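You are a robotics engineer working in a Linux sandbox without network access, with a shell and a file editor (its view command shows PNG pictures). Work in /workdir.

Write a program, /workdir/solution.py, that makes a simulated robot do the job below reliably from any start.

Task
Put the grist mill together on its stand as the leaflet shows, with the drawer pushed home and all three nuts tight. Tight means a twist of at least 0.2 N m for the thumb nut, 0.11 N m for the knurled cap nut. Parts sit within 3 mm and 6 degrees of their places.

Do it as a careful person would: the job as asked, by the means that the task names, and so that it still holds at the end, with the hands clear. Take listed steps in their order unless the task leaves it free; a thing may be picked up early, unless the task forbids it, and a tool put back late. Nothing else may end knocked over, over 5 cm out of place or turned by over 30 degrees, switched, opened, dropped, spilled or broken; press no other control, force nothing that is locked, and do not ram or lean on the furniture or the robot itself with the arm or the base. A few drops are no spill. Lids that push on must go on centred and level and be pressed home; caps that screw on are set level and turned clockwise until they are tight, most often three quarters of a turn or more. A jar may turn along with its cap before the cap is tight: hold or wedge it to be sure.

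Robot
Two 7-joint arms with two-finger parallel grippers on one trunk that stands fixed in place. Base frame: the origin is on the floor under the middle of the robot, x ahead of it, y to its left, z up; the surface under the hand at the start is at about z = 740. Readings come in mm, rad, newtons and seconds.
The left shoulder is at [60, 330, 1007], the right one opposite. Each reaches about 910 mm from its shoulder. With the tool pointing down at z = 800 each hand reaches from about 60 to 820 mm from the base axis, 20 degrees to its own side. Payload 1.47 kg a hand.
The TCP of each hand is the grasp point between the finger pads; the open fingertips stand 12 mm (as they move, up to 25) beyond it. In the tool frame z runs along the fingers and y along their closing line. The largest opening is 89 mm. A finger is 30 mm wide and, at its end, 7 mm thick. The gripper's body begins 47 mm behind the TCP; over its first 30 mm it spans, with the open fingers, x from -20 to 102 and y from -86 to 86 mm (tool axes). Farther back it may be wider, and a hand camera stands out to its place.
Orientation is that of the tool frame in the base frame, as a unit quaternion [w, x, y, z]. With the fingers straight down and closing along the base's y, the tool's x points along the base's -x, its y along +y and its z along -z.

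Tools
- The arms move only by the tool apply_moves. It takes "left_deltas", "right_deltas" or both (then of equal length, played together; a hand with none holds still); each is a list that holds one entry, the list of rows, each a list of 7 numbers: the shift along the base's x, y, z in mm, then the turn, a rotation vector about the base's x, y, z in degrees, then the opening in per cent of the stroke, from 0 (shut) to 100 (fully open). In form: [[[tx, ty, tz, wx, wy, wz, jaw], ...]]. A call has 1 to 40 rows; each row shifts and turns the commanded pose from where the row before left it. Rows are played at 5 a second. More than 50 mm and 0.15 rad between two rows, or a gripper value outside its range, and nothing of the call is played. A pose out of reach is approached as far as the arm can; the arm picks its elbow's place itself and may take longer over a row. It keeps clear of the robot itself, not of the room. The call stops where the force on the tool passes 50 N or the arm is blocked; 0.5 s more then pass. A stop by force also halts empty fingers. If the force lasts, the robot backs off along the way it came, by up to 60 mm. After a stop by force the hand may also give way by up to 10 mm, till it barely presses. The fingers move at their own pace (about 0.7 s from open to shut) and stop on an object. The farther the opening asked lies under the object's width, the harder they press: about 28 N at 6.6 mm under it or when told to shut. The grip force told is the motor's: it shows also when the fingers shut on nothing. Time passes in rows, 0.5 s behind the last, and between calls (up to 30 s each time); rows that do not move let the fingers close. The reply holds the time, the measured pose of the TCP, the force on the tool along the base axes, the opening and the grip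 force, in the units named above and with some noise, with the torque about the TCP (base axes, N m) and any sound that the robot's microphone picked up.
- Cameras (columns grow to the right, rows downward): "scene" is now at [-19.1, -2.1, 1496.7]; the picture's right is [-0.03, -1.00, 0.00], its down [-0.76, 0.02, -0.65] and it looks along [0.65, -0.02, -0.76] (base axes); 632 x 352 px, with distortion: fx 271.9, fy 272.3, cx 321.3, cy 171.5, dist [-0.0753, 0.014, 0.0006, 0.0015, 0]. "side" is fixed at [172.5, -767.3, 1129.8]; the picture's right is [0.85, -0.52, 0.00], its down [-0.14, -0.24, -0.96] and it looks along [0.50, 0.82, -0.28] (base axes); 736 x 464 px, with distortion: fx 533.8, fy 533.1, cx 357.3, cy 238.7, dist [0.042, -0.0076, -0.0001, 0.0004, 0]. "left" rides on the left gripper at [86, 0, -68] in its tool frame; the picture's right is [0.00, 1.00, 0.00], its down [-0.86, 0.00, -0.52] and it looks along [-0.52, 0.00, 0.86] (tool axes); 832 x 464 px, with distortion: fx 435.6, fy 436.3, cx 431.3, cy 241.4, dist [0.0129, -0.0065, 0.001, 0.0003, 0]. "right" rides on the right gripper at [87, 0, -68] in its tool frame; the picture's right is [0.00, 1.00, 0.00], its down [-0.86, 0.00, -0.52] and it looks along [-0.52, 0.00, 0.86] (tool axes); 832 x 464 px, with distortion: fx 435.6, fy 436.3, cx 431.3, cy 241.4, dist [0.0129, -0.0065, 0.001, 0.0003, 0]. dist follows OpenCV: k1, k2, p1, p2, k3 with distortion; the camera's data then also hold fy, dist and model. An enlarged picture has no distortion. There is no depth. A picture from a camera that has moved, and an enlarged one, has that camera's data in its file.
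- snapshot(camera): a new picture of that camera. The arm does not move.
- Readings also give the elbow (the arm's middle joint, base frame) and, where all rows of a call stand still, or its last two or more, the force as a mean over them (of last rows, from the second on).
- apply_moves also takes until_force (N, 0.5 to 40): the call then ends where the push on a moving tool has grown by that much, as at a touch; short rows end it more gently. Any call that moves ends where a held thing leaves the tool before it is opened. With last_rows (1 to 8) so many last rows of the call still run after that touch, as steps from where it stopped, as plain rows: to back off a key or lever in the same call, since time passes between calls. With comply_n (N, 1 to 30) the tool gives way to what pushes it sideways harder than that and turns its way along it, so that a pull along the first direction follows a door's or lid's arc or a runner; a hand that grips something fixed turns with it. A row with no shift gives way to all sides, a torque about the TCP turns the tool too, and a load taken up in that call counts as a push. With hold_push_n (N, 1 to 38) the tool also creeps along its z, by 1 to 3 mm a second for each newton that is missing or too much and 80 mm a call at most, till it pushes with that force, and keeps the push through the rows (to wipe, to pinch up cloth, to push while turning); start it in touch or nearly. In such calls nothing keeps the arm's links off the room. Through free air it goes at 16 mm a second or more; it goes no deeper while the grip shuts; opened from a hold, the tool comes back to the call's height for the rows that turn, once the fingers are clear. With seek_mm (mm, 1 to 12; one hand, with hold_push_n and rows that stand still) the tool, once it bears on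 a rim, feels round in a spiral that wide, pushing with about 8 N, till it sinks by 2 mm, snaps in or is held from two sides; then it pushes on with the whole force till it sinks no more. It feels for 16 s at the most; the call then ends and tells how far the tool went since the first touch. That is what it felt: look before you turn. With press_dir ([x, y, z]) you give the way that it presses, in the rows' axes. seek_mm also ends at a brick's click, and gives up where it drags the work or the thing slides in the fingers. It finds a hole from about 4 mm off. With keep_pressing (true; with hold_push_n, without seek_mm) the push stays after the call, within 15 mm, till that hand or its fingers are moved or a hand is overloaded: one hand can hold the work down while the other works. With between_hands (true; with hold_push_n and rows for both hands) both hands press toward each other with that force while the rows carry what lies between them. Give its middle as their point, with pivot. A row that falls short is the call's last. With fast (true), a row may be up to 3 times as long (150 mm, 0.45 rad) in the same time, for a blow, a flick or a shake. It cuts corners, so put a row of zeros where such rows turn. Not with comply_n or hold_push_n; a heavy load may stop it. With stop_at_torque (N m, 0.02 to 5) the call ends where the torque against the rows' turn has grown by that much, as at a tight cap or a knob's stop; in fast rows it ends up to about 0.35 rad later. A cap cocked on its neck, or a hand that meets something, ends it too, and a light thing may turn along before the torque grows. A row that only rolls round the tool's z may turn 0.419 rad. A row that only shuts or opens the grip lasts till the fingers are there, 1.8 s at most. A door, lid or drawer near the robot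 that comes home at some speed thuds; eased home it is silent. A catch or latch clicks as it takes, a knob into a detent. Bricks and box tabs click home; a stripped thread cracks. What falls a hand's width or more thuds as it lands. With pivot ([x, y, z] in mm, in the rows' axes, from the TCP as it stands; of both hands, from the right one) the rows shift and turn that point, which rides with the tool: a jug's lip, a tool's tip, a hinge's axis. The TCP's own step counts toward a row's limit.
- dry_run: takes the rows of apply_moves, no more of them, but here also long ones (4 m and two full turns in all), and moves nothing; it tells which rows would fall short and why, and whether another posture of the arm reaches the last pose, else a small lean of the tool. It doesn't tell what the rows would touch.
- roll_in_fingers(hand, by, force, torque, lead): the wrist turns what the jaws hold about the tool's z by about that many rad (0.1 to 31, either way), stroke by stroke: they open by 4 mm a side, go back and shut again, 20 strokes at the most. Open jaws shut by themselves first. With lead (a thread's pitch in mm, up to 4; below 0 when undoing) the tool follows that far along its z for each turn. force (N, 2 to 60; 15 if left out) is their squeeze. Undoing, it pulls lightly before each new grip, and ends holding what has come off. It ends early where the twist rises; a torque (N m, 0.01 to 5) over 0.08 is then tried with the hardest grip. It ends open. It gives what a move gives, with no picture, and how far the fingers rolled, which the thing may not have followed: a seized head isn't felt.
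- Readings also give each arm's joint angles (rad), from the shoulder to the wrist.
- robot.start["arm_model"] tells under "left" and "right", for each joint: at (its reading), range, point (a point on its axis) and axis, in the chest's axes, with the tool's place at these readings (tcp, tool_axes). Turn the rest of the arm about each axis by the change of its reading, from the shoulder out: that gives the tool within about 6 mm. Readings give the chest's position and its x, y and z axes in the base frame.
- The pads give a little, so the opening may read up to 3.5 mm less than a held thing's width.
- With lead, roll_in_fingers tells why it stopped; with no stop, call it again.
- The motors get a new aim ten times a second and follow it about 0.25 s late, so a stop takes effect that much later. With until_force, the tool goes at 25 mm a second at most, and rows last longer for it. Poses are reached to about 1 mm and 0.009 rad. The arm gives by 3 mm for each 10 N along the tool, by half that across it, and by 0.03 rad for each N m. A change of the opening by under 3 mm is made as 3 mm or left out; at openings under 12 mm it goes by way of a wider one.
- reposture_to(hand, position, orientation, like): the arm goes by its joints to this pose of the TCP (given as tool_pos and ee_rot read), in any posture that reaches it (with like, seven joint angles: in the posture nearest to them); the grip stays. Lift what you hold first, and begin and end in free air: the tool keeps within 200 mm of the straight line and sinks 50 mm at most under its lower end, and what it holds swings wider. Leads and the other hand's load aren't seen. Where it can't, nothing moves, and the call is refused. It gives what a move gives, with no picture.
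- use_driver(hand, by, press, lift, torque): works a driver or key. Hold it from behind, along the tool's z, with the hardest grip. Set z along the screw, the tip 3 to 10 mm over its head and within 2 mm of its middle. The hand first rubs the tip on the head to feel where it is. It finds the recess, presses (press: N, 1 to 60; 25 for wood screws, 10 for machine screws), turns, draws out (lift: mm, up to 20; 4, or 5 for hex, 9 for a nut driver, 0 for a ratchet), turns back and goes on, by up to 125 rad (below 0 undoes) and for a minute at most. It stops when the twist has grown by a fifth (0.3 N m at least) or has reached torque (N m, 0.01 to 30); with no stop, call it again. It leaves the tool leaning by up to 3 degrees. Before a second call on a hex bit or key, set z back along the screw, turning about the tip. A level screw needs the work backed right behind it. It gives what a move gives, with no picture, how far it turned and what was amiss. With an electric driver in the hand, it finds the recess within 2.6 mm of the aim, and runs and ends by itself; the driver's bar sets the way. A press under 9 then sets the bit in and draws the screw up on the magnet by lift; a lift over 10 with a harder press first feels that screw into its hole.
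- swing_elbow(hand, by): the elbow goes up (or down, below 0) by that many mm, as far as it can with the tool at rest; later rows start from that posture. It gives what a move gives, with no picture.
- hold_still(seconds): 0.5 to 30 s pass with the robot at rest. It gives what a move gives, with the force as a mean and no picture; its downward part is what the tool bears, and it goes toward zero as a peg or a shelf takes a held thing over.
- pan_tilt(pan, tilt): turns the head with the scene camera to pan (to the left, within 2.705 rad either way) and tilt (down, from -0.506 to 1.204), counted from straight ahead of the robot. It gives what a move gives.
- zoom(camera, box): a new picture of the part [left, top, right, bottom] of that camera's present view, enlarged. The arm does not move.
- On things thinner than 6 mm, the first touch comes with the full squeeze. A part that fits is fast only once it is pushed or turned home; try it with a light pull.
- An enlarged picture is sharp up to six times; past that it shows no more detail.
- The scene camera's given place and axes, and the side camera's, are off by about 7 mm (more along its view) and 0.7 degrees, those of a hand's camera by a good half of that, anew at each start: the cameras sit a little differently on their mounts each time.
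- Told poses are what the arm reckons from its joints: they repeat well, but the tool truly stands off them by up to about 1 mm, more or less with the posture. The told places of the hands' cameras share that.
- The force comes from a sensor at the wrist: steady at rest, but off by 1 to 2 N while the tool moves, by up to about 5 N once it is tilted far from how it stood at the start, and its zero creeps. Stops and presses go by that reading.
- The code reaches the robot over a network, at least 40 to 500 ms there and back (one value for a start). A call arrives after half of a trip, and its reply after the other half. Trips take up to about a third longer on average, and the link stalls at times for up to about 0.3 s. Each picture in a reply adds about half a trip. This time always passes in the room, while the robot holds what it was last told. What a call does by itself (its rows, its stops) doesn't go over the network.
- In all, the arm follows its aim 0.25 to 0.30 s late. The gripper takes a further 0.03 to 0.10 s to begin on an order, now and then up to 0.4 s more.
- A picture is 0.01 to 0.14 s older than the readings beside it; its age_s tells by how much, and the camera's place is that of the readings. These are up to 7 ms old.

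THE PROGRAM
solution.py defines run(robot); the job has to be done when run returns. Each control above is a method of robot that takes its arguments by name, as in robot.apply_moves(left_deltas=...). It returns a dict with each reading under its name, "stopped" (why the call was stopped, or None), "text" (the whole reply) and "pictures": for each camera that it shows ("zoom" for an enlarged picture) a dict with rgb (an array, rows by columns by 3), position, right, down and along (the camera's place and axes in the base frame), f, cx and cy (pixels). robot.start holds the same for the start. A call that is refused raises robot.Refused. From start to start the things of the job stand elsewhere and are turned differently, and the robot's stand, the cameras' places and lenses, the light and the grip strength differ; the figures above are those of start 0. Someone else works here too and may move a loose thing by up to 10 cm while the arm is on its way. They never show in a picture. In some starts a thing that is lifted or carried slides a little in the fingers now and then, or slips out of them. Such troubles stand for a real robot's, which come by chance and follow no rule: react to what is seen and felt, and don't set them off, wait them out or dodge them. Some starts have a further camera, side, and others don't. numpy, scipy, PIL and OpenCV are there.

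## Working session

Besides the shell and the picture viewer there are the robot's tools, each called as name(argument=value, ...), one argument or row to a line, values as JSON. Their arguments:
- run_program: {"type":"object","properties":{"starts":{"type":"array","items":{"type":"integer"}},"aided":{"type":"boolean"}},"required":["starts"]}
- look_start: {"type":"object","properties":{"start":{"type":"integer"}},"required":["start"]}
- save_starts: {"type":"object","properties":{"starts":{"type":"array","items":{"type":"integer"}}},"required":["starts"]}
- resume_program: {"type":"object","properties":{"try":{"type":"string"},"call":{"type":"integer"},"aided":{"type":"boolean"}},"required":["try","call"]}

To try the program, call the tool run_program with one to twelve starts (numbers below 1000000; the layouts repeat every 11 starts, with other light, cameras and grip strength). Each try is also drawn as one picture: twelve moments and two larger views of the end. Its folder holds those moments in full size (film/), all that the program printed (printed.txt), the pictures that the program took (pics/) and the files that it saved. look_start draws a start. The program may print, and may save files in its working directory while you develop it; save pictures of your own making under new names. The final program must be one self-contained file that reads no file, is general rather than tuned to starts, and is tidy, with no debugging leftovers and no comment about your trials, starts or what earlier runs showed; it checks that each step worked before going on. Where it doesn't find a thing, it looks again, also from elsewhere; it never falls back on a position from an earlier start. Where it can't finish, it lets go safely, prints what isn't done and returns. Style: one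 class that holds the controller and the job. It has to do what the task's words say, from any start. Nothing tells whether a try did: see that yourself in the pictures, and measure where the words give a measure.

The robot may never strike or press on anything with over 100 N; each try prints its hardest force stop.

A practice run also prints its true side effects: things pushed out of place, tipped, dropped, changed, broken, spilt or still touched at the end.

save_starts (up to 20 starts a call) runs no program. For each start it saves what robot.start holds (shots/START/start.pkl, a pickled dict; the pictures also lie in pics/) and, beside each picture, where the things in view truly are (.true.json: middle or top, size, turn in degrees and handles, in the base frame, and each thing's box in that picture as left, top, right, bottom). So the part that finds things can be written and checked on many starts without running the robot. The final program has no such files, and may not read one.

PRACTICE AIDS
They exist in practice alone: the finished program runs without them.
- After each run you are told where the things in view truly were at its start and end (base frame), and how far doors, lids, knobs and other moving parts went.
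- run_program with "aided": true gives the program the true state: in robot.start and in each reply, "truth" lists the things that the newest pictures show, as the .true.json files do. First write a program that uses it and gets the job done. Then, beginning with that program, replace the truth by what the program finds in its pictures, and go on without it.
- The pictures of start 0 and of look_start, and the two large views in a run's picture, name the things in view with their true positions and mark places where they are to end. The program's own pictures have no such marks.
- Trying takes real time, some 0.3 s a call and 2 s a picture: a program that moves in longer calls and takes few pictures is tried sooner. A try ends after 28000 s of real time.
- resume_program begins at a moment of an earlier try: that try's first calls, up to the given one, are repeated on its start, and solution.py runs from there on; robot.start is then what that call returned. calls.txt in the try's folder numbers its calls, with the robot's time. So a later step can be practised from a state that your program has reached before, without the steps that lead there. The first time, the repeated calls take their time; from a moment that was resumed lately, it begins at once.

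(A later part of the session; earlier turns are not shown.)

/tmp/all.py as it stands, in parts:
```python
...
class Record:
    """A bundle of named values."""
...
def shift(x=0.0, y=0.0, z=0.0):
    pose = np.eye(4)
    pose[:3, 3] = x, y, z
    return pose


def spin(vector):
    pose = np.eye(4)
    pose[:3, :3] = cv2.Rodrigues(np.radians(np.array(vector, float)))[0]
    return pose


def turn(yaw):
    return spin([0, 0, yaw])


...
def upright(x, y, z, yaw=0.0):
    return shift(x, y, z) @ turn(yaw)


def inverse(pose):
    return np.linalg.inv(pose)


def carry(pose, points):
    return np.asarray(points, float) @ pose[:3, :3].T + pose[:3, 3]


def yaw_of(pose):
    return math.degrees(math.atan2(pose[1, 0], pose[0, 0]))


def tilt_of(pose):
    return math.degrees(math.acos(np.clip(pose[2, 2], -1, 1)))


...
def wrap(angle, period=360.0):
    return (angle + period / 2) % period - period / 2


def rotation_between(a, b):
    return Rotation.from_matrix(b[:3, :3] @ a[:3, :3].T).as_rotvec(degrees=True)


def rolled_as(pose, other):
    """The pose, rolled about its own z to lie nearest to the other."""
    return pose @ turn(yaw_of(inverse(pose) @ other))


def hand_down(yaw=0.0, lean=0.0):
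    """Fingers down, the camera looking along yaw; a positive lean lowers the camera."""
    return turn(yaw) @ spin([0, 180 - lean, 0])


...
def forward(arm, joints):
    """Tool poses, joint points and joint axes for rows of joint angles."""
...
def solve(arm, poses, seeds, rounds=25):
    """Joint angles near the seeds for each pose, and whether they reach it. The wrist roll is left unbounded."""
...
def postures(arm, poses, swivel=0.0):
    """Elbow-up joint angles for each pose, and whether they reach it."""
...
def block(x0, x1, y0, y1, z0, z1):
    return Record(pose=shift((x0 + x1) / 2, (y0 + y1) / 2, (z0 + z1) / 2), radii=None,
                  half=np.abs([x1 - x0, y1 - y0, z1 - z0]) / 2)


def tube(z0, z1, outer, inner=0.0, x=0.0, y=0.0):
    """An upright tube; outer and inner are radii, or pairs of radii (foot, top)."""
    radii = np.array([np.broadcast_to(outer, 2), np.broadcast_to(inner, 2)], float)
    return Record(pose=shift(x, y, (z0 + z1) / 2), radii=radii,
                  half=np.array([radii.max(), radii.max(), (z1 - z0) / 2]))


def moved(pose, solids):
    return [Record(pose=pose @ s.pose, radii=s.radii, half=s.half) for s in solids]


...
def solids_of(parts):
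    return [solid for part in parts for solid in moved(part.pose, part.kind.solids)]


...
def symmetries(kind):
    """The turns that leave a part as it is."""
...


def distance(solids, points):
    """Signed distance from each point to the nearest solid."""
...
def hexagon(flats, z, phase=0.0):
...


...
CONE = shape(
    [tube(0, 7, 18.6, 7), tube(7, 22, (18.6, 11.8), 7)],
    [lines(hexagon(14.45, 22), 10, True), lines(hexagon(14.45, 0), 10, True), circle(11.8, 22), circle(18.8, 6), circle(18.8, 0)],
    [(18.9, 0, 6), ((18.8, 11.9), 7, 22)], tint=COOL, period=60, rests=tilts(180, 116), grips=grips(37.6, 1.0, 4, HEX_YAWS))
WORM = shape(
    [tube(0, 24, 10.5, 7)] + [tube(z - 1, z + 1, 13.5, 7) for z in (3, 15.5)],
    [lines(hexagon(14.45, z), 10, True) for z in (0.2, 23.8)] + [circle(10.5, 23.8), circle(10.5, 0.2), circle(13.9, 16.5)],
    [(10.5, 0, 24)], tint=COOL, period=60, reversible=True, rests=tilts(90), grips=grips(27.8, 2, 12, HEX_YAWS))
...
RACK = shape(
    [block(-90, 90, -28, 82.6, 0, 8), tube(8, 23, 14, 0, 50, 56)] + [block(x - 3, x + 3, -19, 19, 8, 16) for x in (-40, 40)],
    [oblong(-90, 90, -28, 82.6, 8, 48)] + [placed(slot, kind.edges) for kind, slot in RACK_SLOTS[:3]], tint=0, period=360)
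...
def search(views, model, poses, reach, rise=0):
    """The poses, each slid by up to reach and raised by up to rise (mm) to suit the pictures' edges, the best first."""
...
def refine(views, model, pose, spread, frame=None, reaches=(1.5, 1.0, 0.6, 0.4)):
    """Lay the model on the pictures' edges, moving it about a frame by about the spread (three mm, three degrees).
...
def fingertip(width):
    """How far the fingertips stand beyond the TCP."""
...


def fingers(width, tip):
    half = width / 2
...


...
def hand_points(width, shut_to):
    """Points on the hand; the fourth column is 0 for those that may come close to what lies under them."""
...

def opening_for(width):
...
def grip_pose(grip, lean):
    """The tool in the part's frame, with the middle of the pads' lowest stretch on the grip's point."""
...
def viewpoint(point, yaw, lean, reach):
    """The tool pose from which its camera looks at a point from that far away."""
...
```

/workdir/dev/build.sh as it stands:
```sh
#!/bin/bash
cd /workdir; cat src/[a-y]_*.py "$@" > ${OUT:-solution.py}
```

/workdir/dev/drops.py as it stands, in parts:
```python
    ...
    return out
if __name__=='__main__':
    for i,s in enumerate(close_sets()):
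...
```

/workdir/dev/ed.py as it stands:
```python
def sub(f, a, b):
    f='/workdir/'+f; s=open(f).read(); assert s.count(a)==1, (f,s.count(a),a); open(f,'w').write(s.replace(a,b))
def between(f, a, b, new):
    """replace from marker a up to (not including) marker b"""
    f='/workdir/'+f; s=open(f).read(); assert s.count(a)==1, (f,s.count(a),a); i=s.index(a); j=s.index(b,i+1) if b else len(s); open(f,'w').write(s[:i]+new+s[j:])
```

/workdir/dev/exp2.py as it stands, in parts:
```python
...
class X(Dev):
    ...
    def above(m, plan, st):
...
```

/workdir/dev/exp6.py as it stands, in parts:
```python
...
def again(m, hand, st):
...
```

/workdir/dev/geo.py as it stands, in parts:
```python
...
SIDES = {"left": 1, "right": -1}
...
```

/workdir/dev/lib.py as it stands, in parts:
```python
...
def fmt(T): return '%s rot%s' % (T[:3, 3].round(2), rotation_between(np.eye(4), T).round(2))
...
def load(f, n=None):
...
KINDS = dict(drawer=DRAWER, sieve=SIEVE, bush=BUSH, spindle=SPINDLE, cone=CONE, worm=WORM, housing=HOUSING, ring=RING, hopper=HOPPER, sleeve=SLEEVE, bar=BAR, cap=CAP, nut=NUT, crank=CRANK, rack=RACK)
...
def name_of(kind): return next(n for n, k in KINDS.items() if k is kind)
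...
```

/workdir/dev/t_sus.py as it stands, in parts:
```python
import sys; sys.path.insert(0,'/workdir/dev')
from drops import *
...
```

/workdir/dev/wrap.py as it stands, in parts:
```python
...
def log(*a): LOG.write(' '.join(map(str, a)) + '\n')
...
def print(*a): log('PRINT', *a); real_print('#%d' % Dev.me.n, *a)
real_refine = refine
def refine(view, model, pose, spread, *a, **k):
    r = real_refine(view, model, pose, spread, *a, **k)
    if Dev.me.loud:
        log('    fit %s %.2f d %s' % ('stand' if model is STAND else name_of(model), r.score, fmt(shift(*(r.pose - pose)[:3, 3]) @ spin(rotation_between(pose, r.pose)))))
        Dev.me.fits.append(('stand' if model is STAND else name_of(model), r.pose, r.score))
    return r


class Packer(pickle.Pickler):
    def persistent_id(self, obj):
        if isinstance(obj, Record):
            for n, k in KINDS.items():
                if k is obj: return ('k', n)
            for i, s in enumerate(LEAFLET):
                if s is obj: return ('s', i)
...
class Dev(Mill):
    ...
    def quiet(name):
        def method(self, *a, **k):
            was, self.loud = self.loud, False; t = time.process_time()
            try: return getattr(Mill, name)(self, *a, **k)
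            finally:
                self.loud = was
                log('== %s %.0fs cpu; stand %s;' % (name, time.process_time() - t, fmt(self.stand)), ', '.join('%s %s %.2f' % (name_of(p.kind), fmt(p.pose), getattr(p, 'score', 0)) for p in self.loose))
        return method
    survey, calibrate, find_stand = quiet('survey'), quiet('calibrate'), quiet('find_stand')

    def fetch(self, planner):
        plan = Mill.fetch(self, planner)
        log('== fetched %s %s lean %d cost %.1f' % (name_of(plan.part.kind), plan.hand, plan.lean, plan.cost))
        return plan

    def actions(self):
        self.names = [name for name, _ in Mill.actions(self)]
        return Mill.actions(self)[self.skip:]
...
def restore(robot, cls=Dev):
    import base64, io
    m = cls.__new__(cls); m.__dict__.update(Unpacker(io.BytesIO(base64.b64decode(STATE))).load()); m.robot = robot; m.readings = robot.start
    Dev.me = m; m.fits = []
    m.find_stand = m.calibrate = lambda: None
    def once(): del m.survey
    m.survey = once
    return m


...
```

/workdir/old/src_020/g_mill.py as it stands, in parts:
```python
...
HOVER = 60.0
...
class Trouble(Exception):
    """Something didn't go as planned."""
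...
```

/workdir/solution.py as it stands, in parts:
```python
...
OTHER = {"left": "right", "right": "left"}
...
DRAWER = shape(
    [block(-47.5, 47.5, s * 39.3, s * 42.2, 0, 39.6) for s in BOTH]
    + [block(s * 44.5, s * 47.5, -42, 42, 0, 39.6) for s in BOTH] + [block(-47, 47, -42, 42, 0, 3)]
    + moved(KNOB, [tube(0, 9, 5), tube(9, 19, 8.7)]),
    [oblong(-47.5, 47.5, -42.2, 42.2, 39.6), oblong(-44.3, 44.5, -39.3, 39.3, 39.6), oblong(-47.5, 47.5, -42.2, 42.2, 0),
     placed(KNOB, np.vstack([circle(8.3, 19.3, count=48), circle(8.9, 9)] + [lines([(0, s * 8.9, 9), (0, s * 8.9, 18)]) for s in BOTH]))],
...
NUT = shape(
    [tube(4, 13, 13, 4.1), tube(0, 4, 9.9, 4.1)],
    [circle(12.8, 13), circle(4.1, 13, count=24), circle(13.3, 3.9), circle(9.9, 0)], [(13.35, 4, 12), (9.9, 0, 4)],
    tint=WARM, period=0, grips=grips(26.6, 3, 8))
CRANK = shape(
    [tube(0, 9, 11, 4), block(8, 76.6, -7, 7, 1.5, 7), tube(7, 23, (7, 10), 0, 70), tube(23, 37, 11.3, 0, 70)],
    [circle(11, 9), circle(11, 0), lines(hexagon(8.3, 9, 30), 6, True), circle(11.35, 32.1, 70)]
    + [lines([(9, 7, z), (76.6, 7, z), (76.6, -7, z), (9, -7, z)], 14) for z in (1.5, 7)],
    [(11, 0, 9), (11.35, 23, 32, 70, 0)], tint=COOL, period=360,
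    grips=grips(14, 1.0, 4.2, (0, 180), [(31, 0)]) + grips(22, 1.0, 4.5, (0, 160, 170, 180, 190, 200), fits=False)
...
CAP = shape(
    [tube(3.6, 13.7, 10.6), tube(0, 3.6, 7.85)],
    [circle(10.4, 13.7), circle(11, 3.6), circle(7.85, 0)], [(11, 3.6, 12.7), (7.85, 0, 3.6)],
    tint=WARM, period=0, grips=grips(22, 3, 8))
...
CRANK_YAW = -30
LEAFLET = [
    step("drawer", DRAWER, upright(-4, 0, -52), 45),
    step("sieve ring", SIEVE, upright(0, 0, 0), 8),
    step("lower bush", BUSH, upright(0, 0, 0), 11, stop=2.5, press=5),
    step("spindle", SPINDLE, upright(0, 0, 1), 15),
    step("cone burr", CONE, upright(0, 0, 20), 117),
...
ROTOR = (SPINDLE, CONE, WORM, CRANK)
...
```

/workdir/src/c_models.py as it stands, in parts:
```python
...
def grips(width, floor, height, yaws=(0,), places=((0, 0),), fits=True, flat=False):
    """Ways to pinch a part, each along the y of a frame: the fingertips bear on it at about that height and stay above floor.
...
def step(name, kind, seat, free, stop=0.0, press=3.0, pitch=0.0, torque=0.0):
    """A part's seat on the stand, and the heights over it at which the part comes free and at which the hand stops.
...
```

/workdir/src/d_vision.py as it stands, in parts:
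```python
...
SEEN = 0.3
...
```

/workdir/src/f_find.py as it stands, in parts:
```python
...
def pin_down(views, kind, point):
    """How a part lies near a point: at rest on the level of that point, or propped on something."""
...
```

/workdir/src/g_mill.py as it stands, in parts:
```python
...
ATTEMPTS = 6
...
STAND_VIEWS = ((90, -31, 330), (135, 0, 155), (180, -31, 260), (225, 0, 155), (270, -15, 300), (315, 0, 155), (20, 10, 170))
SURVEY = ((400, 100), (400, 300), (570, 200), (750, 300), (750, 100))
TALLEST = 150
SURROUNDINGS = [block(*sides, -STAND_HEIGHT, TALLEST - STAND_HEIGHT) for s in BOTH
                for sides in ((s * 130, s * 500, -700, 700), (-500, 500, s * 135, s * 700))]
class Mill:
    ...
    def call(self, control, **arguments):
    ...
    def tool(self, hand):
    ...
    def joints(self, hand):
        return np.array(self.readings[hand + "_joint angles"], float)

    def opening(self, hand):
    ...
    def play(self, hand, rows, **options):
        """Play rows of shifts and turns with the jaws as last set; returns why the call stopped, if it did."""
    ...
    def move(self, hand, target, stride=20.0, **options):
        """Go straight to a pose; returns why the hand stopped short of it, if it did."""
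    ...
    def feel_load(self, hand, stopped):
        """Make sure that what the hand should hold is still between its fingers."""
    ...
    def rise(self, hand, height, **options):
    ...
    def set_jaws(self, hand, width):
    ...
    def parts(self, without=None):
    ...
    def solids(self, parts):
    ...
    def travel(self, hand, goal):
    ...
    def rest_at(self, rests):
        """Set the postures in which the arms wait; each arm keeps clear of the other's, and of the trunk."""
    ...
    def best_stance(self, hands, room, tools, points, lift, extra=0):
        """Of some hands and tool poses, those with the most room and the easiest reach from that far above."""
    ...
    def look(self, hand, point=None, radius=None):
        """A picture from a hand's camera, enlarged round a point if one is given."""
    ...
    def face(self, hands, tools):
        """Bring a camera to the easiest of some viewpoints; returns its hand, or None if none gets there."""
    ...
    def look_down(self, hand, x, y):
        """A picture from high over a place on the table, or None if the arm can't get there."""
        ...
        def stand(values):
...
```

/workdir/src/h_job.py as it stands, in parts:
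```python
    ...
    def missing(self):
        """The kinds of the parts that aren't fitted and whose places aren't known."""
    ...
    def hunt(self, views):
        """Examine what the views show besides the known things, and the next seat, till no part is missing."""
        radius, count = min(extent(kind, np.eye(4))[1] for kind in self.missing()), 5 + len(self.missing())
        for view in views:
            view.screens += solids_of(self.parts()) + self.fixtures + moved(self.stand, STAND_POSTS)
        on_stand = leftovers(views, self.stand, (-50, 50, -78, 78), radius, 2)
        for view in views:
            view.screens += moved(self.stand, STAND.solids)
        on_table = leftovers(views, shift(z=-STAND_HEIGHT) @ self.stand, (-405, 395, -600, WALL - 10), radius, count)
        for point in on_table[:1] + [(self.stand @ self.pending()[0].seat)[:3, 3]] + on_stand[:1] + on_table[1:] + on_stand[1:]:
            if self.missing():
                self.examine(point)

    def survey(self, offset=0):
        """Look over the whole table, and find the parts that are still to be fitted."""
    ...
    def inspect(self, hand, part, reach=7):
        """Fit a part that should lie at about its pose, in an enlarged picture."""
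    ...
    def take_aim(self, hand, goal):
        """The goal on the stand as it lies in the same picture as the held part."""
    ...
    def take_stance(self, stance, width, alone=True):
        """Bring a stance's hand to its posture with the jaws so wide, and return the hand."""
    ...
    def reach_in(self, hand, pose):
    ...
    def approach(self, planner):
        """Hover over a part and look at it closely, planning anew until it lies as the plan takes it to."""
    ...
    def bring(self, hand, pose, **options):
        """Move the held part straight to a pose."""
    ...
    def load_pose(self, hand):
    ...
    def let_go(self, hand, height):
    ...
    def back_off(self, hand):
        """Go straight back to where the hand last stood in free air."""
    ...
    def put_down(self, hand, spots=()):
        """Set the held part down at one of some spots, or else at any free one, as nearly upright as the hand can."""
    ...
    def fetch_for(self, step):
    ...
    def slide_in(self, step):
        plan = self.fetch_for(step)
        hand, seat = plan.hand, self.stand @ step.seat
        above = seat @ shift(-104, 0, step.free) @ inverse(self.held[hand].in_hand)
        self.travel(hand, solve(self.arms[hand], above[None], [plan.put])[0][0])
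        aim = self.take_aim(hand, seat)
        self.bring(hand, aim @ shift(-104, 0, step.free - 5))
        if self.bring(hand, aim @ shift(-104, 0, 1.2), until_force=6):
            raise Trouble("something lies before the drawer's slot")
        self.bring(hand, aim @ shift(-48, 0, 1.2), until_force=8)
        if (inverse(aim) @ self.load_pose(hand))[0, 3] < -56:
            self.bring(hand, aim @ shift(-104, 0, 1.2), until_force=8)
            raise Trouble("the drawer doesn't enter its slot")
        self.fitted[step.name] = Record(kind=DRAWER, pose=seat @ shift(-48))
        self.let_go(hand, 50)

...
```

```bash
cd /workdir; cat > /tmp/e1.py <<'EOF'
import sys; sys.path.insert(0,'/workdir/dev')
from ed import *
f='src/h_job.py'
sub(f,"moved(self.stand, STAND_POSTS)","moved(self.stand, STAND_POSTS + [tube(0, 2, 26)])")
between(f,"        if self.bring(hand, aim @ shift(-104, 0, 1.2), until_force=6):",None,'''        if self.bring(hand, aim @ shift(-104, 0, 2), until_force=6):
            raise Trouble("something lies before the drawer's slot")
        for aside in (0, 1.3, -1.3, 2.6, -2.6):
            self.bring(hand, aim @ shift(-102, aside, 2), until_force=8)
            self.bring(hand, aim @ shift(-48, aside, 2), until_force=8)
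            depth = (inverse(aim) @ self.load_pose(hand))[0, 3]
            if depth > -65:
                self.fitted[step.name] = Record(kind=DRAWER, pose=seat @ shift(depth))
                return self.let_go(hand, 50)
        self.bring(hand, aim @ shift(-104, 0, 2), until_force=8)
        raise Trouble("the drawer doesn't enter its slot")

    def push_home(self, step):
        """Push the drawer in by its knob with shut fingers."""
        seat, drawer = self.stand @ step.seat, self.fitted[step.name]
        touch, out = seat @ shift(-82, 0, 14 + fingertip(0)), (inverse(seat) @ drawer.pose)[0, 3]
        tools = np.array([touch @ hand_down(yaw) for yaw in (0, 180)])
        stance = self.best_stance(SIDES, self.room(self.parts()), shift(min(out - 10, -58)) @ tools, hand_points(0, 0), HOVER)
        hand = self.take_stance(stance, 0)
        self.reach_in(hand, stance.tool)
        for force, stride in ((15, 5), (35, 3)):
            self.move(hand, shift(30) @ tools[stance.index], stride=stride, until_force=force)
            beyond = carry(inverse(touch), self.tool(hand)[:3, 3])[0]
            if beyond > -1:
                break
        self.move(hand, shift(min(beyond, 0) - 15) @ tools[stance.index])
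        self.rise(hand, HOVER + 10)
        drawer.pose = seat @ shift(min(beyond, 0))
        if not -1 < beyond < 5:
            raise Trouble("the drawer doesn't go home")

    # ------------------------------------------------------------ parts that go on from above

    def seat_for(self, step):
        """A part's seat; the rotor's parts take the turn that its hexagons have, with the crank toward the free hand."""
        seat, rotor = self.stand @ step.seat, [part for part in self.fitted.values() if part.kind in ROTOR]
        if step.kind is CRANK:
            seat = seat @ turn(self.parking_yaw() - yaw_of(step.seat))
        if rotor and step.kind in ROTOR:
            seat = seat @ turn(wrap(yaw_of(rotor[-1].pose) - yaw_of(self.stand), 60))
        return seat

    def lower(self, hand, step, seat):
        """Lower the held part to its seat, feeling for the hole and for the hexagon where it sticks."""
        def height():
            return self.load_pose(hand)[2, 3] - seat[2, 3] - step.stop

        self.bring(hand, shift(z=step.free + 8) @ seat)
        for probe in CRANK_PROBES if step.kind is CRANK else HEX_PROBES if step.kind in ROTOR[1:] else 3 * [None]:
            if probe is not None:
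                self.rise(hand, 2.5)
                self.bring(hand, self.aims[hand] @ self.held[hand].in_hand @ probe)
            self.rise(hand, -height() - step.press, stride=5, until_force=4 if step.kind is CRANK else 7)
            if height() > 1.5 and step.kind is not CRANK:
                self.play(hand, [np.zeros(6)] * 3, hold_push_n=8, seek_mm=3, press_dir=[0, 0, -1])
                self.aims[hand] = self.tool(hand)
                self.feel_load(hand, None)
            if height() < 1.5:
                return
        raise Trouble("the part doesn't go down to its seat")

    def drop_in(self, step):
        plan = self.fetch_for(step)
        hand, seat = plan.hand, shift(z=-step.stop) @ plan.goal
        self.travel(hand, plan.put)
        self.lower(hand, step, self.take_aim(hand, seat))
        part = self.fitted[step.name] = Record(kind=step.kind, pose=plan.goal if step.pitch else seat)
        self.let_go(hand, max(30, step.free + 5 - step.stop))
        seen = self.inspect(hand, part, 3)
        if seen.score < SEEN or np.linalg.norm((seen.pose - part.pose)[:3, 3]) > 2.5:
            del self.fitted[step.name]
            raise Trouble("the part isn't seen in its seat")
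        if step.kind in ROTOR:
            part.pose = part.pose @ turn(yaw_of(inverse(part.pose) @ seen.pose))

    # ------------------------------------------------------------ the nuts

    def over_nut(self, step, hand):
        """A stance over a nut. Its tool pose has the fingertips on the knurled rim, as upright as the arm's reach allows."""
        grip, room = step.kind.grips[0], self.room(self.parts(self.fitted[step.name]))
        seats = self.stand @ step.seat @ symmetries(step.kind) @ shift(z=3.5)
        stance = self.best_stance([hand], room, seats @ grip_pose(grip, -8), hand_points(opening_for(grip.width), grip.width), 40)
        if np.isfinite(stance.cost):
            leans = np.arange(0, 3, 0.4)
            tools = np.array([seats[stance.index] @ grip_pose(grip, -lean) for lean in leans])
            joints, reached = solve(self.arms[hand], tools, [stance.joints] * len(tools))
            costs = np.where(reached, 1.5 * leans + 20 * np.maximum(0.7 - joints[:, 3], 0) - joints[:, 3], np.inf)
            stance.hover, stance.tool = shift(z=40) @ stance.tool, tools[costs.argmin()]
            stance.cost += costs.min()
        return stance

    def screw_down(self, step, hands, alone=True):
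        nut = self.fitted[step.name]
        stance = min((self.over_nut(step, hand) for hand in hands), key=lambda stance: stance.cost)
        hand = self.take_stance(stance, opening_for(step.kind.grips[0].width), alone)
        for _ in range(5):
            self.reach_in(hand, rolled_as(stance.tool, self.aims[hand]))
            stopped = self.call("roll_in_fingers", hand=hand, by=14, force=15, torque=step.torque, lead=step.pitch)["stopped"]
            self.aims[hand], self.jaws[hand] = self.tool(hand), self.opening(hand)
            self.havens[hand] = rolled_as(stance.hover, self.aims[hand])
            if stopped and "rose to the torque" in stopped:
                break
        else:
            raise Trouble("the nut doesn't get tight")
        self.back_off(hand)
        nut.pose = self.stand @ step.seat
        seen = self.inspect(hand, nut, 6)
        if seen.score < SEEN or np.linalg.norm((seen.pose - nut.pose)[:3, 3]) > 2:
            raise Trouble("the nut isn't down on its seat")

    def free_hand(self):
        """The hand that is farther from the stand, and holds the crank while the other turns the cap."""
        return "right" if self.stand[1, 3] > 0 else "left"

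    def parking_yaw(self):
        return 150 * SIDES[self.free_hand()]

    def find_crank(self, hand):
        """The crank's turn on the stand, from a picture from above."""
        crank = self.fitted["crank"]
        for yaw in (180, 90, 270):
            if self.face([hand], [viewpoint(crank.pose[:3, 3], yaw + more, -31, 230) for more in (0, 30, -30)]):
                view = self.look(hand, crank.pose[:3, 3], 100)
                view.screens += self.solids(self.parts(crank))
                start = search([view], CRANK, [crank.pose @ turn(angle) for angle in range(0, 360, 3)], 2)[0]
                seen = refine([view], CRANK, start, [1, 1, 0, 0, 4, 3])
                if seen.score > 0.4:
                    crank.pose = crank.pose @ turn(yaw_of(inverse(crank.pose) @ seen.pose))
                    return yaw_of(inverse(self.stand) @ crank.pose)
        raise Trouble("the crank isn't seen")

    def turn_crank(self, yaw, tolerance):
        """Turn the rotor by the cap nut, clockwise but for small corrections, till the crank points along yaw."""
        hand = OTHER[self.free_hand()]
        for _ in range(6):
            angle = wrap(yaw - self.find_crank(hand))
            if abs(angle) < tolerance:
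                return
            angle, stance, arm = max(wrap(angle + 160) - 160, -200), self.over_nut(LEAFLET[-1], hand), self.arms[hand]
            if np.isfinite(stance.cost):
                stance.joints[6] = math.radians(angle / 2) * (arm.axes[6] @ arm.tool[:3, 2])
            self.take_stance(stance, opening_for(CAP.grips[0].width))
            self.reach_in(hand, rolled_as(stance.tool, self.aims[hand]))
            self.set_jaws(hand, 0)
            for _ in range(2):
                self.move(hand, self.aims[hand] @ turn(-angle / 2), stop_at_torque=0.15)
            self.havens[hand] = rolled_as(stance.hover, self.aims[hand])
            self.back_off(hand)
        raise Trouble("the crank doesn't come to its place")

    def cage_knob(self, hand):
        """Put level fingers loosely round the crank's knob, so that the rotor can't turn."""
        crank = self.fitted["crank"]
        tools = np.array([crank.pose @ shift(70, 0, 27) @ hand_down(yaw, lean) @ shift(z=-86)
                          for lean in (-85, -80) for yaw in (0, 15, -15, 30, -30)])
        stance = self.best_stance([hand], self.room(self.parts(crank)), tools, hand_points(60, 26), 0)
        self.take_stance(stance, 60)
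        self.reach_in(hand, stance.tool @ shift(z=70))
        self.set_jaws(hand, 26)

    def tighten_cap(self, step):
        holder = self.free_hand()
        self.turn_crank(self.parking_yaw(), 35)
        self.cage_knob(holder)
        self.screw_down(step, [OTHER[holder]], alone=False)
        self.set_jaws(holder, 60)
        self.back_off(holder)

    # ------------------------------------------------------------ the job

    def in_seat(self, step, part):
        """Whether a part lies in a step's seat, or so near that the step's last push or turns bring it there."""
        way = block(-85 * (step.kind is DRAWER), 0, 0, 0, 0, step.stop if step.pitch else 0)
        return part.kind is step.kind and any(
            distance([way], pose[:3, 3]) < 2.5 and tilt_of(pose) < 8 and (step.kind in ROTOR or abs(yaw_of(pose)) < 8)
            for pose in inverse(self.stand @ step.seat) @ part.pose @ symmetries(part.kind))

    def fit(self, step):
        """Put a step's part in, unless it is there already, and push or screw it home."""
        for part in [part for part in self.loose if self.in_seat(step, part)][:1]:
            self.loose.remove(part)
            self.fitted[step.name] = part
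        try:
            if step.name not in self.fitted:
                (self.slide_in if step.kind is DRAWER else self.drop_in)(step)
            if step.kind is DRAWER:
                self.push_home(step)
            elif step.kind is CAP:
                self.tighten_cap(step)
            elif step.kind is NUT:
                self.screw_down(step, SIDES)
        except Trouble:
            if step.name in self.fitted:
                self.loose.append(self.fitted.pop(step.name))
            raise

    def take_stock(self):
        """Survey the table, from other places too while a part is missing."""
        for offset in (0, 30, -30):
            self.survey(offset)
            if not self.missing():
                return

    def empty_hands(self):
        for hand in SIDES:
            self.back_off(hand)
        for hand in SIDES:
            if self.held[hand]:
                self.put_down(hand)

    def persist(self, name, action):
        """Carry out an action; after trouble get the hands clear, see afresh where everything is, and try again."""
        for attempt in range(ATTEMPTS):
            try:
                if attempt:
                    self.empty_hands()
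                if attempt and self.rack:
                    self.take_stock()
                self.rest_at(self.rests)
                return action()
            except Trouble as trouble:
                print(f"{name}: {trouble}")
        raise Trouble(f"{name}: giving up")

    def actions(self):
        """The job's actions in their order, each with its name."""
        return [("find the stand", self.find_stand), ("gauge the cameras", self.calibrate), ("find the parts", self.take_stock),
                *((f"fit the {step.name}", functools.partial(self.fit, step)) for step in LEAFLET),
                ("turn the crank to its place", lambda: self.turn_crank(CRANK_YAW, 2))]

    def withdraw(self):
        """Leave both hands empty and out of the way."""
        for action in (self.empty_hands, *(functools.partial(self.park, hand) for hand in SIDES)):
            with contextlib.suppress(Trouble, self.robot.Refused):
                action()

    def assemble(self):
        pending = self.actions()
        try:
            while pending:
                self.persist(*pending[0])
                pending.pop(0)
        except (Trouble, self.robot.Refused) as trouble:
            print(trouble)
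        self.withdraw()
        print("Not done: " + ", ".join(name for name, _ in pending) + "." if pending else "The mill is put together.")
''')
sub('src/g_mill.py','''TALLEST = 150
''','''# Steps by which a part that sticks on a hexagon is moved, each from the one before.
HEX_PROBES = [None, None] + [turn(angle) for angle in (5, -10, 15, -20, 25, -30)]
CRANK_PROBES = [None] + [upright(*step[:2], 0, step[2]) for step in np.diff(
    [(0, 0, 0)] + [(x, y, angle) for angle in (0, 7, -7, 15, -15, 23, -23, 30) for x, y in ((0, 0), (0.7, 0), (-0.7, 0), (0, 0.7), (0, -0.7))], axis=0)[1:]]
TALLEST = 150
''')
EOF
python3 /tmp/e1.py; for r in 018_start2{3,4,5,6,7,8,9} 018_start3{0,1,2,3,4} 017_start0; do awk '/==== fit the crank/{p=1} /==== fit the cap/{p=0} p' runs/$r/log.txt | grep -q seek && { echo "## $r";  awk '/==== fit the crank/{p=1} /==== fit the cap/{p=0} p' runs/$r/log.txt | grep -v 'look\|repos' | cut -c1-170 | awk '/fetched/{p=1} p' | head -n 22; } ; done
```

```text
## 018_start31
== fetched crank left lean -10 cost 5.2
    TRUTH held mill crank [0.72 0.51 0.1 ] yaw -139.0 tilt 0
    fit crank 0.79 d [0. 0. 0.] r[ 0.1  0.1 -0.5]
    fit crank 0.81 d [0.4 0.4 0.8] r[ 0.8 -0.7 -0.5]
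    fit stand 0.88 d [ 0.1  0.1 -0. ] r[0.  0.  0.1]
#548 t1242 apply l[ 0.4 -0.1 -7.3 -0.  -0.1  0.7]  -> [605.9  50.2 971.1] w14.0 F[0.0, -0.8, -0.9] j7 1.32 
#549 t1244 apply l[  0.    0.  -29.8   0.    0.    0. ] until_f=7 -> [606.5  49.7 951. ] w14.0 F[-0.4, -0.3, -0.7] j7 1.33 stopped in row 6 (left hand): TOUCH
#550 t1258 apply l[0. 0. 0. 0. 0. 0.] hold_pu=10,seek_mm=3,press_d=[0, 0, -1] -> [602.8  51.8 946.3] w14.0 F[1.6, -1.4, -0.6] j7 1.35 stopped in row 3 (left hand): it san
     TEXT ['the left tool went since the first touch: [-3.7, 1.8, -4.3]']
#551 t1259 apply l[ 0.   0.  -5.9  0.   0.   0. ] until_f=7 -> [602.6  50.6 946.1] w14.0 F[0.7, -1.0, 5.2] j7 1.36 
#552 t1271 apply l[0. 0. 0. 0. 0. 0.] hold_pu=10,seek_mm=3,press_d=[0, 0, -1] -> [606.9  50.8 945.7] w14.0 F[-0.9, -0.2, 0.2] j7 1.34 stopped in row 3 (left hand): it san
     TEXT ['the left tool went since the first touch: [4.1, 0.3, -0.2]']
#553 t1272 apply l[0. 0. 0. 0. 0. 0.]  -> [607.8  51.  945.8] w20.4 F[0.2, -0.1, 0.0] j7 1.34 
#554 t1273 apply l[ 0.  0. 12.  0.  0.  0.] until_f=8 -> [607.9  51.  957.8] w20.4 F[-0.2, -0.4, -0.5] j7 1.33 
#555 t1274 apply l[0. 0. 0. 0. 0. 0.]  -> [607.9  51.  957.6] w28.4 F[-0.2, -0.4, -0.5] j7 1.33 
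#556 t1275 apply l[ 0.  0. 18.  0.  0.  0.] until_f=8 -> [607.7  51.1 975.5] w28.4 F[-0.3, -0.1, -0.5] j7 1.32 
    fit crank 0.50 d [ 0.   0.5 -0. ] r[ 0.  -0.   0.5]
PRINT fit the crank: the part isn't seen in its seat
#559 t1278 apply l[0. 0. 0. 0. 0. 0.]  -> [607.8  51.1 975.5] w36.4 F[-0.1, -0.1, -0.5] j7 1.32 
#560 t1279 apply r[0. 0. 0. 0. 0. 0.]  -> [ 400.1 -330.1 1090.1] w43.6 F[0.3, 1.0, 1.0] j7 -0.01 
#561 t1280 apply l[0. 0. 0. 0. 0. 0.]  -> [607.8  51.1 975.5] w88.8 F[-0.2, -0.2, -0.5] j7 1.32 
#577 t1298 apply r[0. 0. 0. 0. 0. 0.]  -> [ 400.1 -330.2 1090.3] w88.8 F[0.0, 1.0, 0.6] j7 -0.01 
## 017_start0
== fetched crank left lean 0 cost 0.0
    TRUTH held mill crank [ 0.4  -0.57  0.91] yaw 141.0 tilt 0
    fit crank 0.67 d [ 0.  -0.   0.2] r[-0.  -0.1 -0.1]
    fit crank 0.73 d [ 0.6 -0.5  1.2] r[-0.4 -0.5  0.4]
    fit stand 0.69 d [-0.2 -0.4  0. ] r[-0. -0. -0.]
#554 t1503 apply l[ 0.6 -0.8 -6.4 -0.   0.1 -0.1]  -> [604.9 -11.6 970. ] w14.1 F[0.1, 0.0, -0.4] j7 -0.13 
#555 t1506 apply l[  0.    0.  -30.1   0.    0.    0. ] until_f=7 -> [605.1 -11.4 949.4] w14.1 F[0.0, 0.2, -0.6] j7 -0.13 stopped in row 7 (left hand): TOUCH
#556 t1524 apply l[0. 0. 0. 0. 0. 0.] hold_pu=10,seek_mm=3,press_d=[0, 0, -1] -> [600.6  -9.4 940. ] w14.1 F[4.4, -1.2, 7.3] j7 -0.12 
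     TEXT ['the left tool went since the first touch: [-4.7, 1.9, -2.3]']
#557 t1526 apply l[0. 0. 0. 0. 0. 0.]  -> [600.8  -8.9 939.9] w20.5 F[0.0, 0.0, 0.3] j7 -0.11 
#558 t1528 apply l[ 0.  0. 12.  0.  0.  0.] until_f=8 -> [597.   -8.6 943.7] w20.5 F[0.2, 0.1, 0.6] j7 -0.13 
#559 t1530 apply l[0. 0. 0. 0. 0. 0.]  -> [597.   -8.7 943.7] w28.5 F[0.2, 0.0, 0.4] j7 -0.13 
#560 t1531 apply l[ 0.  0. 18.  0.  0.  0.] until_f=8 -> [596.7  -8.5 962.1] w28.5 F[0.1, -0.1, 0.4] j7 -0.13 
    fit crank 0.52 d [-0.1 -0.2  0. ] r[ 0.  -0.  -0.6]
```

```bash
cd /workdir; cat > /tmp/e1.py <<'EOF'
import sys; sys.path.insert(0,'/workdir/dev')
from ed import *
f='src/h_job.py'
between('src/g_mill.py',"# Steps by which a part","TALLEST = 150",'''# The offsets (x, y, turn) at which a part is tried that sticks on a hexagon.
PROBES = {kind: [(0, 0, angle) for angle in (0, 0, 5, -5, 10, -10, 15, -15)] for kind in (CONE, WORM)}
PROBES[CRANK] = [(x, y, angle) for x, y in ((0, 0), (0.7, 0), (-0.7, 0), (0, 0.7), (0, -0.7))
                 for angle in (0, 7, -7, 15, -15, 23, -23, 30)]
''')
between(f,"        for probe in CRANK_PROBES","            self.rise(hand, -height() - step.press",'''        for x, y, twist in np.diff(PROBES.get(step.kind, np.zeros((3, 3))), axis=0, prepend=0):
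            if x or y or twist:
                self.rise(hand, 2.5)
                self.bring(hand, self.aims[hand] @ self.held[hand].in_hand @ upright(x, y, 0, twist))
''')
sub(f,'''        part = self.fitted[step.name] = Record(kind=step.kind, pose=plan.goal if step.pitch else seat)
''','''        seat = rolled_as(seat, self.load_pose(hand)) if step.kind in ROTOR else plan.goal if step.pitch else seat
        part = self.fitted[step.name] = Record(kind=step.kind, pose=seat)
''')
w='dev/wrap.py'
sub(w,'''def refine(view, model, pose, spread, *a, **k):
    r = real_refine(view, model, pose, spread, *a, **k)
    if Dev.me.loud:''','''def refine(view, model, pose, spread, *a, **k):
    r = real_refine(view, model, pose, spread, *a, **k)
    if Dev.me.loud:''')
sub(w,"    survey, calibrate, find_stand = quiet('survey'), quiet('calibrate'), quiet('find_stand')\n","    survey, calibrate, find_stand, examine = quiet('survey'), quiet('calibrate'), quiet('find_stand'), quiet('examine')\n")
sub(w,"log('== %s %.0fs cpu; stand %s;' % (name, time.process_time() - t, fmt(self.stand)), ', '.join('%s %s %.2f' % (name_of(p.kind), fmt(p.pose), getattr(p, 'score', 0)) for p in self.loose))",
"log('== %s %s %.0fs cpu; stand %s; missing %s;' % (name, a, time.process_time() - t, fmt(self.stand), [name_of(k) for k in self.missing()][:5]), ', '.join('%s %s %.2f' % (name_of(p.kind), fmt(p.pose), getattr(p, 'score', 0)) for p in (self.loose if name == 'survey' else self.loose[-1:])))")
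sub(w,'''    m.find_stand = m.calibrate = lambda: None
    def once(): del m.survey
    m.survey = once
''','')
sub(w,"        log('== fetched %s %s lean %d cost %.1f' % (name_of(plan.part.kind), plan.hand, plan.lean, plan.cost))",
"        log('== fetched %s %s lean %d cost %.1f width %.1f' % (name_of(plan.part.kind), plan.hand, plan.lean, plan.cost, plan.grip.width))")
sub(w,"class Packer(","real_pin = pin_down\ndef pin_down(views, kind, point):\n    r = real_pin(views, kind, point); log('    pin %s score %.2f ev %.1f %s' % (name_of(kind), r.score, r.evidence, fmt(r.pose))); return r\n\n\nclass Packer(")
EOF
python3 /tmp/e1.py
cat > dev/dry.py <<'EOF'
"""Kinematic rehearsal of the whole job on saved layouts (no pictures)."""
import sys; sys.path.insert(0,'/workdir/dev')
from lib import *
class Fake:
    class Refused(Exception): pass
class Dry(Mill):
    def __init__(s, n):
        r=Fake(); r.start=pickle.load(open(f'/workdir/shots/{n}/start.pkl','rb')); s.q={h:np.array(r.start[h+'_joint angles']) for h in SIDES}; s.w={h:89. for h in SIDES}
        s.layout=pickle.load(open(f'/workdir/dev/layout{n}.pk','rb')); s.notes=[]; s.grip=None
        Mill.__init__(s,r)
    def tool(s,h): return forward(s.arms[h],s.q[h])[0][0]
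    def joints(s,h): return s.q[h]
    def opening(s,h): return s.w[h]
    def set_jaws(s,h,w): s.jaws[h]=s.w[h]=w
    def move(s,h,target,stride=20,**o):
        a=s.aims[h]; way=np.r_[target[:3,3]-a[:3,3],rotation_between(a,target)]
        if o.get('until_force')==15 and stride==5: target=shift(-29)@target
        for f in (.25,.5,.75,1):
            P=shift(*(a[:3,3]+f*(target[:3,3]-a[:3,3])))@spin(f*way[3:])@shift(*-a[:3,3])@a
            q,ok=solve(s.arms[h],P[None],[s.q[h]]); s.q[h]=q[0]
        if not ok[0] or abs(q[0,6])>3.0: s.notes.append('!!UNREACHED %s j7 %.2f'%(target[:3,3].round(0),q[0,6]))
        s.aims[h]=target
    def reposture(s,h,j,splits=2): s.q[h]=np.array(j); s.aims[h]=s.havens[h]=s.tool(h)
    def call(s,c,**a): return dict(stopped='rose to the torque')
    def inspect(s,h,part,reach=7): return Record(pose=part.pose,score=.9)
    def take_aim(s,h,goal): return goal
    def check_load(s,h,view): pass
    def look(s,h,*a): return True
    def find_stand(s):
        if not s.look_down('right',630,-130): s.notes.append('!!no stand view')
        s.stand=s.layout[0]; s.fixtures=moved(s.stand,SURROUNDINGS)
        s.rest_at({hand: postures(s.arms[hand], shift(300, side * 360, 1100) @ hand_down(180, -20))[0][0] for hand, side in SIDES.items()})
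    def calibrate(s):
        for hand in SIDES:
            s.set_jaws(hand,0); n=0
            for yaw, lean, reach in STAND_VIEWS:
                n+=bool(s.face([hand], [viewpoint(carry(s.stand,[0,0,20]), SIDES[hand] * (yaw + more), lean, reach) for more in (0, 20, -20, 40, -40)]))
            s.notes.append('cal%d'%n)
    def survey(s,offset=0):
        for h,side in SIDES.items():
            s.set_jaws(h,89)
            for x,y in SURVEY:
                if not s.look_down(h,x+offset,s.stand[1,3]+side*y): s.notes.append('no view %s %d %d'%(h,x,y))
        if not s.rack:
            _,rack,parts=s.layout
            s.rack=Record(kind=RACK,pose=rack); s.fixtures=solids_of([s.rack]); s.loose=[Record(kind=KINDS[k],pose=p) for k,p in parts]
    def fetch(s,planner):
        plan=s.approach(planner); h,part=plan.hand,plan.part
        s.move(h,part.pose@plan.hold); s.w[h]=plan.grip.width; s.jaws[h]=0
        s.loose.remove(part); s.held[h]=Record(kind=part.kind,in_hand=inverse(plan.hold),grip=plan.grip); s.rise(h,plan.hover)
        s.notes.append('%s%s %d c%.0f'%(name_of(part.kind),'@'+h[0],plan.lean,plan.cost)); return plan
    def put_down(s,h,spots=()): s.notes[-1]+='(aside)'; Mill.put_down(s,h,spots)
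    def find_crank(s,h):
        c=s.fitted['crank']
        if not s.face([h],[viewpoint(c.pose[:3,3],180+more,-31,230) for more in (0,30,-30)]): s.notes.append('!!no crank view')
        if getattr(s,'turned',0): c.pose=upright(*c.pose[:3,3],-30+yaw_of(s.stand))
        return yaw_of(inverse(s.stand)@c.pose)
    def tighten_cap(s,step): Mill.tighten_cap(s,step); s.tight=1; s.turned=0
    def take_stance(s,r,width,alone=True):
        if hasattr(r,'hover') and hasattr(r,'tool'): s.notes.append('[%s c%.1f tilt %.1f]'%(r.hand[0],r.cost,np.degrees(np.arccos(min(1,-r.tool[2,2]))))); s.turned=getattr(s,'tight',0)
        return Mill.take_stance(s,r,width,alone)
if __name__=='__main__':
  for n in map(int,sys.argv[1:]):
    m=Dry(n); t=time.time()
    for name,action in m.actions():
        try: action()
        except Trouble as e: m.notes.append('!!%s: %s'%(name,e)); break
    print(n,'%.0fs'%(time.time()-t),', '.join(m.notes),flush=True)
EOF
export OMP_NUM_THREADS=1 OPENBLAS_NUM_THREADS=1
(timeout 560 python3 dev/dry.py 0 1 2 3 4 5 > /tmp/d1.txt 2>&1 &  timeout 560 python3 dev/dry.py 6 7 8 9 10 > /tmp/d2.txt 2>&1; wait); cat /tmp/d1.txt /tmp/d2.txt
```

```text
0 36s cal7, cal7, worm@l 0 c1(aside), housing@l 0 c4(aside), nut@l 10 c3(aside), crank@l 0 c2(aside), drawer@l 0 c2, sieve@l 0 c6, bush@r 0 c0, spindle@r 0 c0, cone@l -48 c4, worm@l -48 c4, housing@r -55 c6, ring@l -55 c5, hopper@l -37 c5, sleeve@r -10 c2, sleeve@r 0 c0, bar@r 0 c0, nut@r 0 c0, [l c-1.3 tilt 0.0], nut@r -30 c2, [r c-1.4 tilt 0.0], bush@r -10 c1, crank@l 0 c0, cap@r 0 c0, [r c-0.8 tilt 0.0], [r c-0.8 tilt 0.0]
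1 19s cal7, cal7, sieve@l 0 c2(aside), nut@r -10 c5(aside), drawer@l 0 c2, sieve@l 0 c0, bush@r 10 c4, spindle@r 0 c0, cone@r -48 c4, worm@l -48 c4, housing@l -55 c6, ring@l -55 c5, hopper@l -37 c5, sleeve@r -10 c2, sleeve@r 0 c0, bar@r 0 c0, nut@l 0 c0, [l c-1.3 tilt 0.0], nut@r 0 c0, [r c-1.4 tilt 0.0], bush@r -42 c4, crank@l 0 c0, cap@r 0 c0, [r c-0.8 tilt 0.0], [r c-0.8 tilt 0.0]
2 23s cal7, cal7, cone@r 0 c2(aside), crank@r -20 c8(aside), drawer@l 0 c2, sieve@l 0 c1, bush@r 0 c1, spindle@r 0 c0, cone@l -48 c4, worm@r -48 c5, housing@r -55 c6, ring@l -55 c5, hopper@l -37 c5, sleeve@r -10 c2, sleeve@r 0 c0, bar@r 0 c0, nut@r 0 c0, [l c-1.3 tilt 0.0], nut@r 0 c0, [r c-1.4 tilt 0.0], bush@r -20 c2, crank@r 0 c0, cap@r 0 c0, [r c-0.8 tilt 0.0], [r c-0.8 tilt 0.0]
3 23s cal6, cal5, cone@l 0 c1(aside), bush@l -10 c6(aside), drawer@l 0 c3, sieve@l 0 c0, bush@l 0 c0, spindle@r -10 c1, cone@l -48 c4, worm@l -48 c4, housing@l -55 c6, ring@l -55 c5, hopper@l -37 c5, sleeve@r -20 c3, sleeve@r -10 c2, bar@r -20 c2, nut@l 0 c0, [l c-1.1 tilt 0.0], nut@r 0 c0, [r c-0.9 tilt 0.0], bush@r -10 c1, crank@l 0 c1, cap@r -20 c2, [l c2.1 tilt 1.2], [l c2.1 tilt 1.2]
4 32s cal6, cal7, worm@r 0 c2(aside), ring@r 0 c2(aside), nut@r -10 c4(aside), drawer@l 0 c3, sieve@l 0 c0, bush@l 0 c0, spindle@r 0 c0, cone@r -48 c4, worm@l -48 c4, housing@l -55 c8, ring@l -55 c5, hopper@l -37 c5, sleeve@r 0 c0, sleeve@r 0 c0, bar@r 0 c0, nut@l 0 c0, [r c-1.2 tilt 0.0], nut@r -30 c2, [r c-1.5 tilt 0.0], bush@r -20 c2, crank@l 0 c0, cap@r 0 c0, [r c-0.9 tilt 0.0], [r c-0.9 tilt 0.0]
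5 19s cal6, cal5, sieve@l 0 c1(aside), crank@l -30 c17(aside), drawer@l 0 c2, sieve@l 0 c0, bush@l 0 c0, spindle@r -10 c1, cone@l -48 c4, worm@l -48 c4, housing@l -55 c7, ring@l -55 c5, hopper@l -37 c5, sleeve@r -20 c3, sleeve@r -10 c2, bar@r -20 c2, nut@l -10 c1, [l c-1.1 tilt 0.0], nut@r -10 c1, [r c-0.9 tilt 0.0], bush@l -10 c1, crank@l 0 c1, cap@r -10 c1, [l c1.7 tilt 0.8], [l c1.7 tilt 0.8]
6 19s cal7, cal7, sieve@r -20 c10(aside), nut@l 0 c1(aside), drawer@l 0 c2, sieve@r 0 c0, bush@l 0 c0, spindle@r -10 c1, cone@l -48 c4, worm@r -48 c4, housing@l -55 c8, ring@l -55 c5, hopper@l -37 c5, sleeve@r -10 c2, sleeve@r -10 c2, bar@r 0 c0, nut@r 0 c0, [l c-1.3 tilt 0.0], nut@r 0 c0, [r c-1.4 tilt 0.0], bush@r 0 c0, crank@r 0 c0, cap@r 0 c0, [r c-0.8 tilt 0.0], [r c-0.8 tilt 0.0]
7 37s cal7, cal7, bush@l 0 c1(aside), cone@l 0 c5(aside), worm@r -42 c17(aside), housing@l 0 c4(aside), crank@l 0 c2(aside), drawer@l 0 c2, sieve@l 0 c0, bush@l 0 c0, spindle@r 0 c0, cone@l -48 c4, worm@l -48 c4, housing@r -55 c7, ring@l -55 c6, hopper@l -37 c5, sleeve@r -10 c2, sleeve@r 0 c0, bar@r 0 c0, nut@r -37 c3, [l c-1.3 tilt 0.0], nut@l -20 c11, [r c-1.4 tilt 0.0], bush@r 0 c0, crank@l 0 c0, cap@r 0 c0, [r c-0.8 tilt 0.0], [r c-0.8 tilt 0.0]
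8 28s cal7, cal7, sieve@l 0 c1(aside), bush@l 0 c1(aside), ring@l 10 c6(aside), nut@l 0 c2(aside), crank@r -10 c7(aside), drawer@l 0 c2, sieve@l 0 c0, bush@l 0 c0, spindle@r 0 c0, cone@r -48 c5, worm@l -48 c4, housing@l -55 c10, ring@r -55 c5, hopper@l -37 c5, sleeve@r -10 c2, sleeve@r 0 c0, bar@r 0 c0, nut@l 0 c0, [l c-1.3 tilt 0.0], nut@r -10 c1, [r c-1.4 tilt 0.0], bush@r -20 c2, crank@r 0 c0, cap@l 0 c0, [r c-0.8 tilt 0.0], [r c-0.8 tilt 0.0]
Traceback (most recent call last):
  File "/workdir/dev/dry.py", line 64, in <module>
    m=Dry(n); t=time.time()
  File "/workdir/dev/dry.py", line 9, in __init__
    s.layout=pickle.load(open(f'/workdir/dev/layout{n}.pk','rb')); s.notes=[]; s.grip=None
                         ~~~~^^^^^^^^^^^^^^^^^^^^^^^^^^^^^^^^^^^
FileNotFoundError: [Errno 2] No such file or directory: '/workdir/dev/layout9.pk'
```

```bash
cd /workdir; export OMP_NUM_THREADS=1 OPENBLAS_NUM_THREADS=1; python3 dev/dry.py 10; dev/build.sh dev/wrap.py; python3 -m pyflakes solution.py 2>&1 | head
```

```text
10 36s cal6, cal7, housing@r -20 c8(aside), nut@r 0 c1(aside), drawer@l 0 c2, sieve@l 0 c0, bush@r 0 c0, spindle@r 0 c0, cone@l -48 c4, worm@l -48 c4, housing@l -55 c6, ring@l -55 c5, hopper@l -37 c5, sleeve@r 0 c0, sleeve@r 0 c0, bar@r 0 c0, nut@r 0 c0, [r c-1.2 tilt 0.0], nut@r 0 c0, [r c-1.5 tilt 0.0], bush@r -30 c3, crank@r 0 c1, cap@r -20 c2, [r c-0.9 tilt 0.0], [r c-0.9 tilt 0.0]
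python3.13: No module named pyflakes
```

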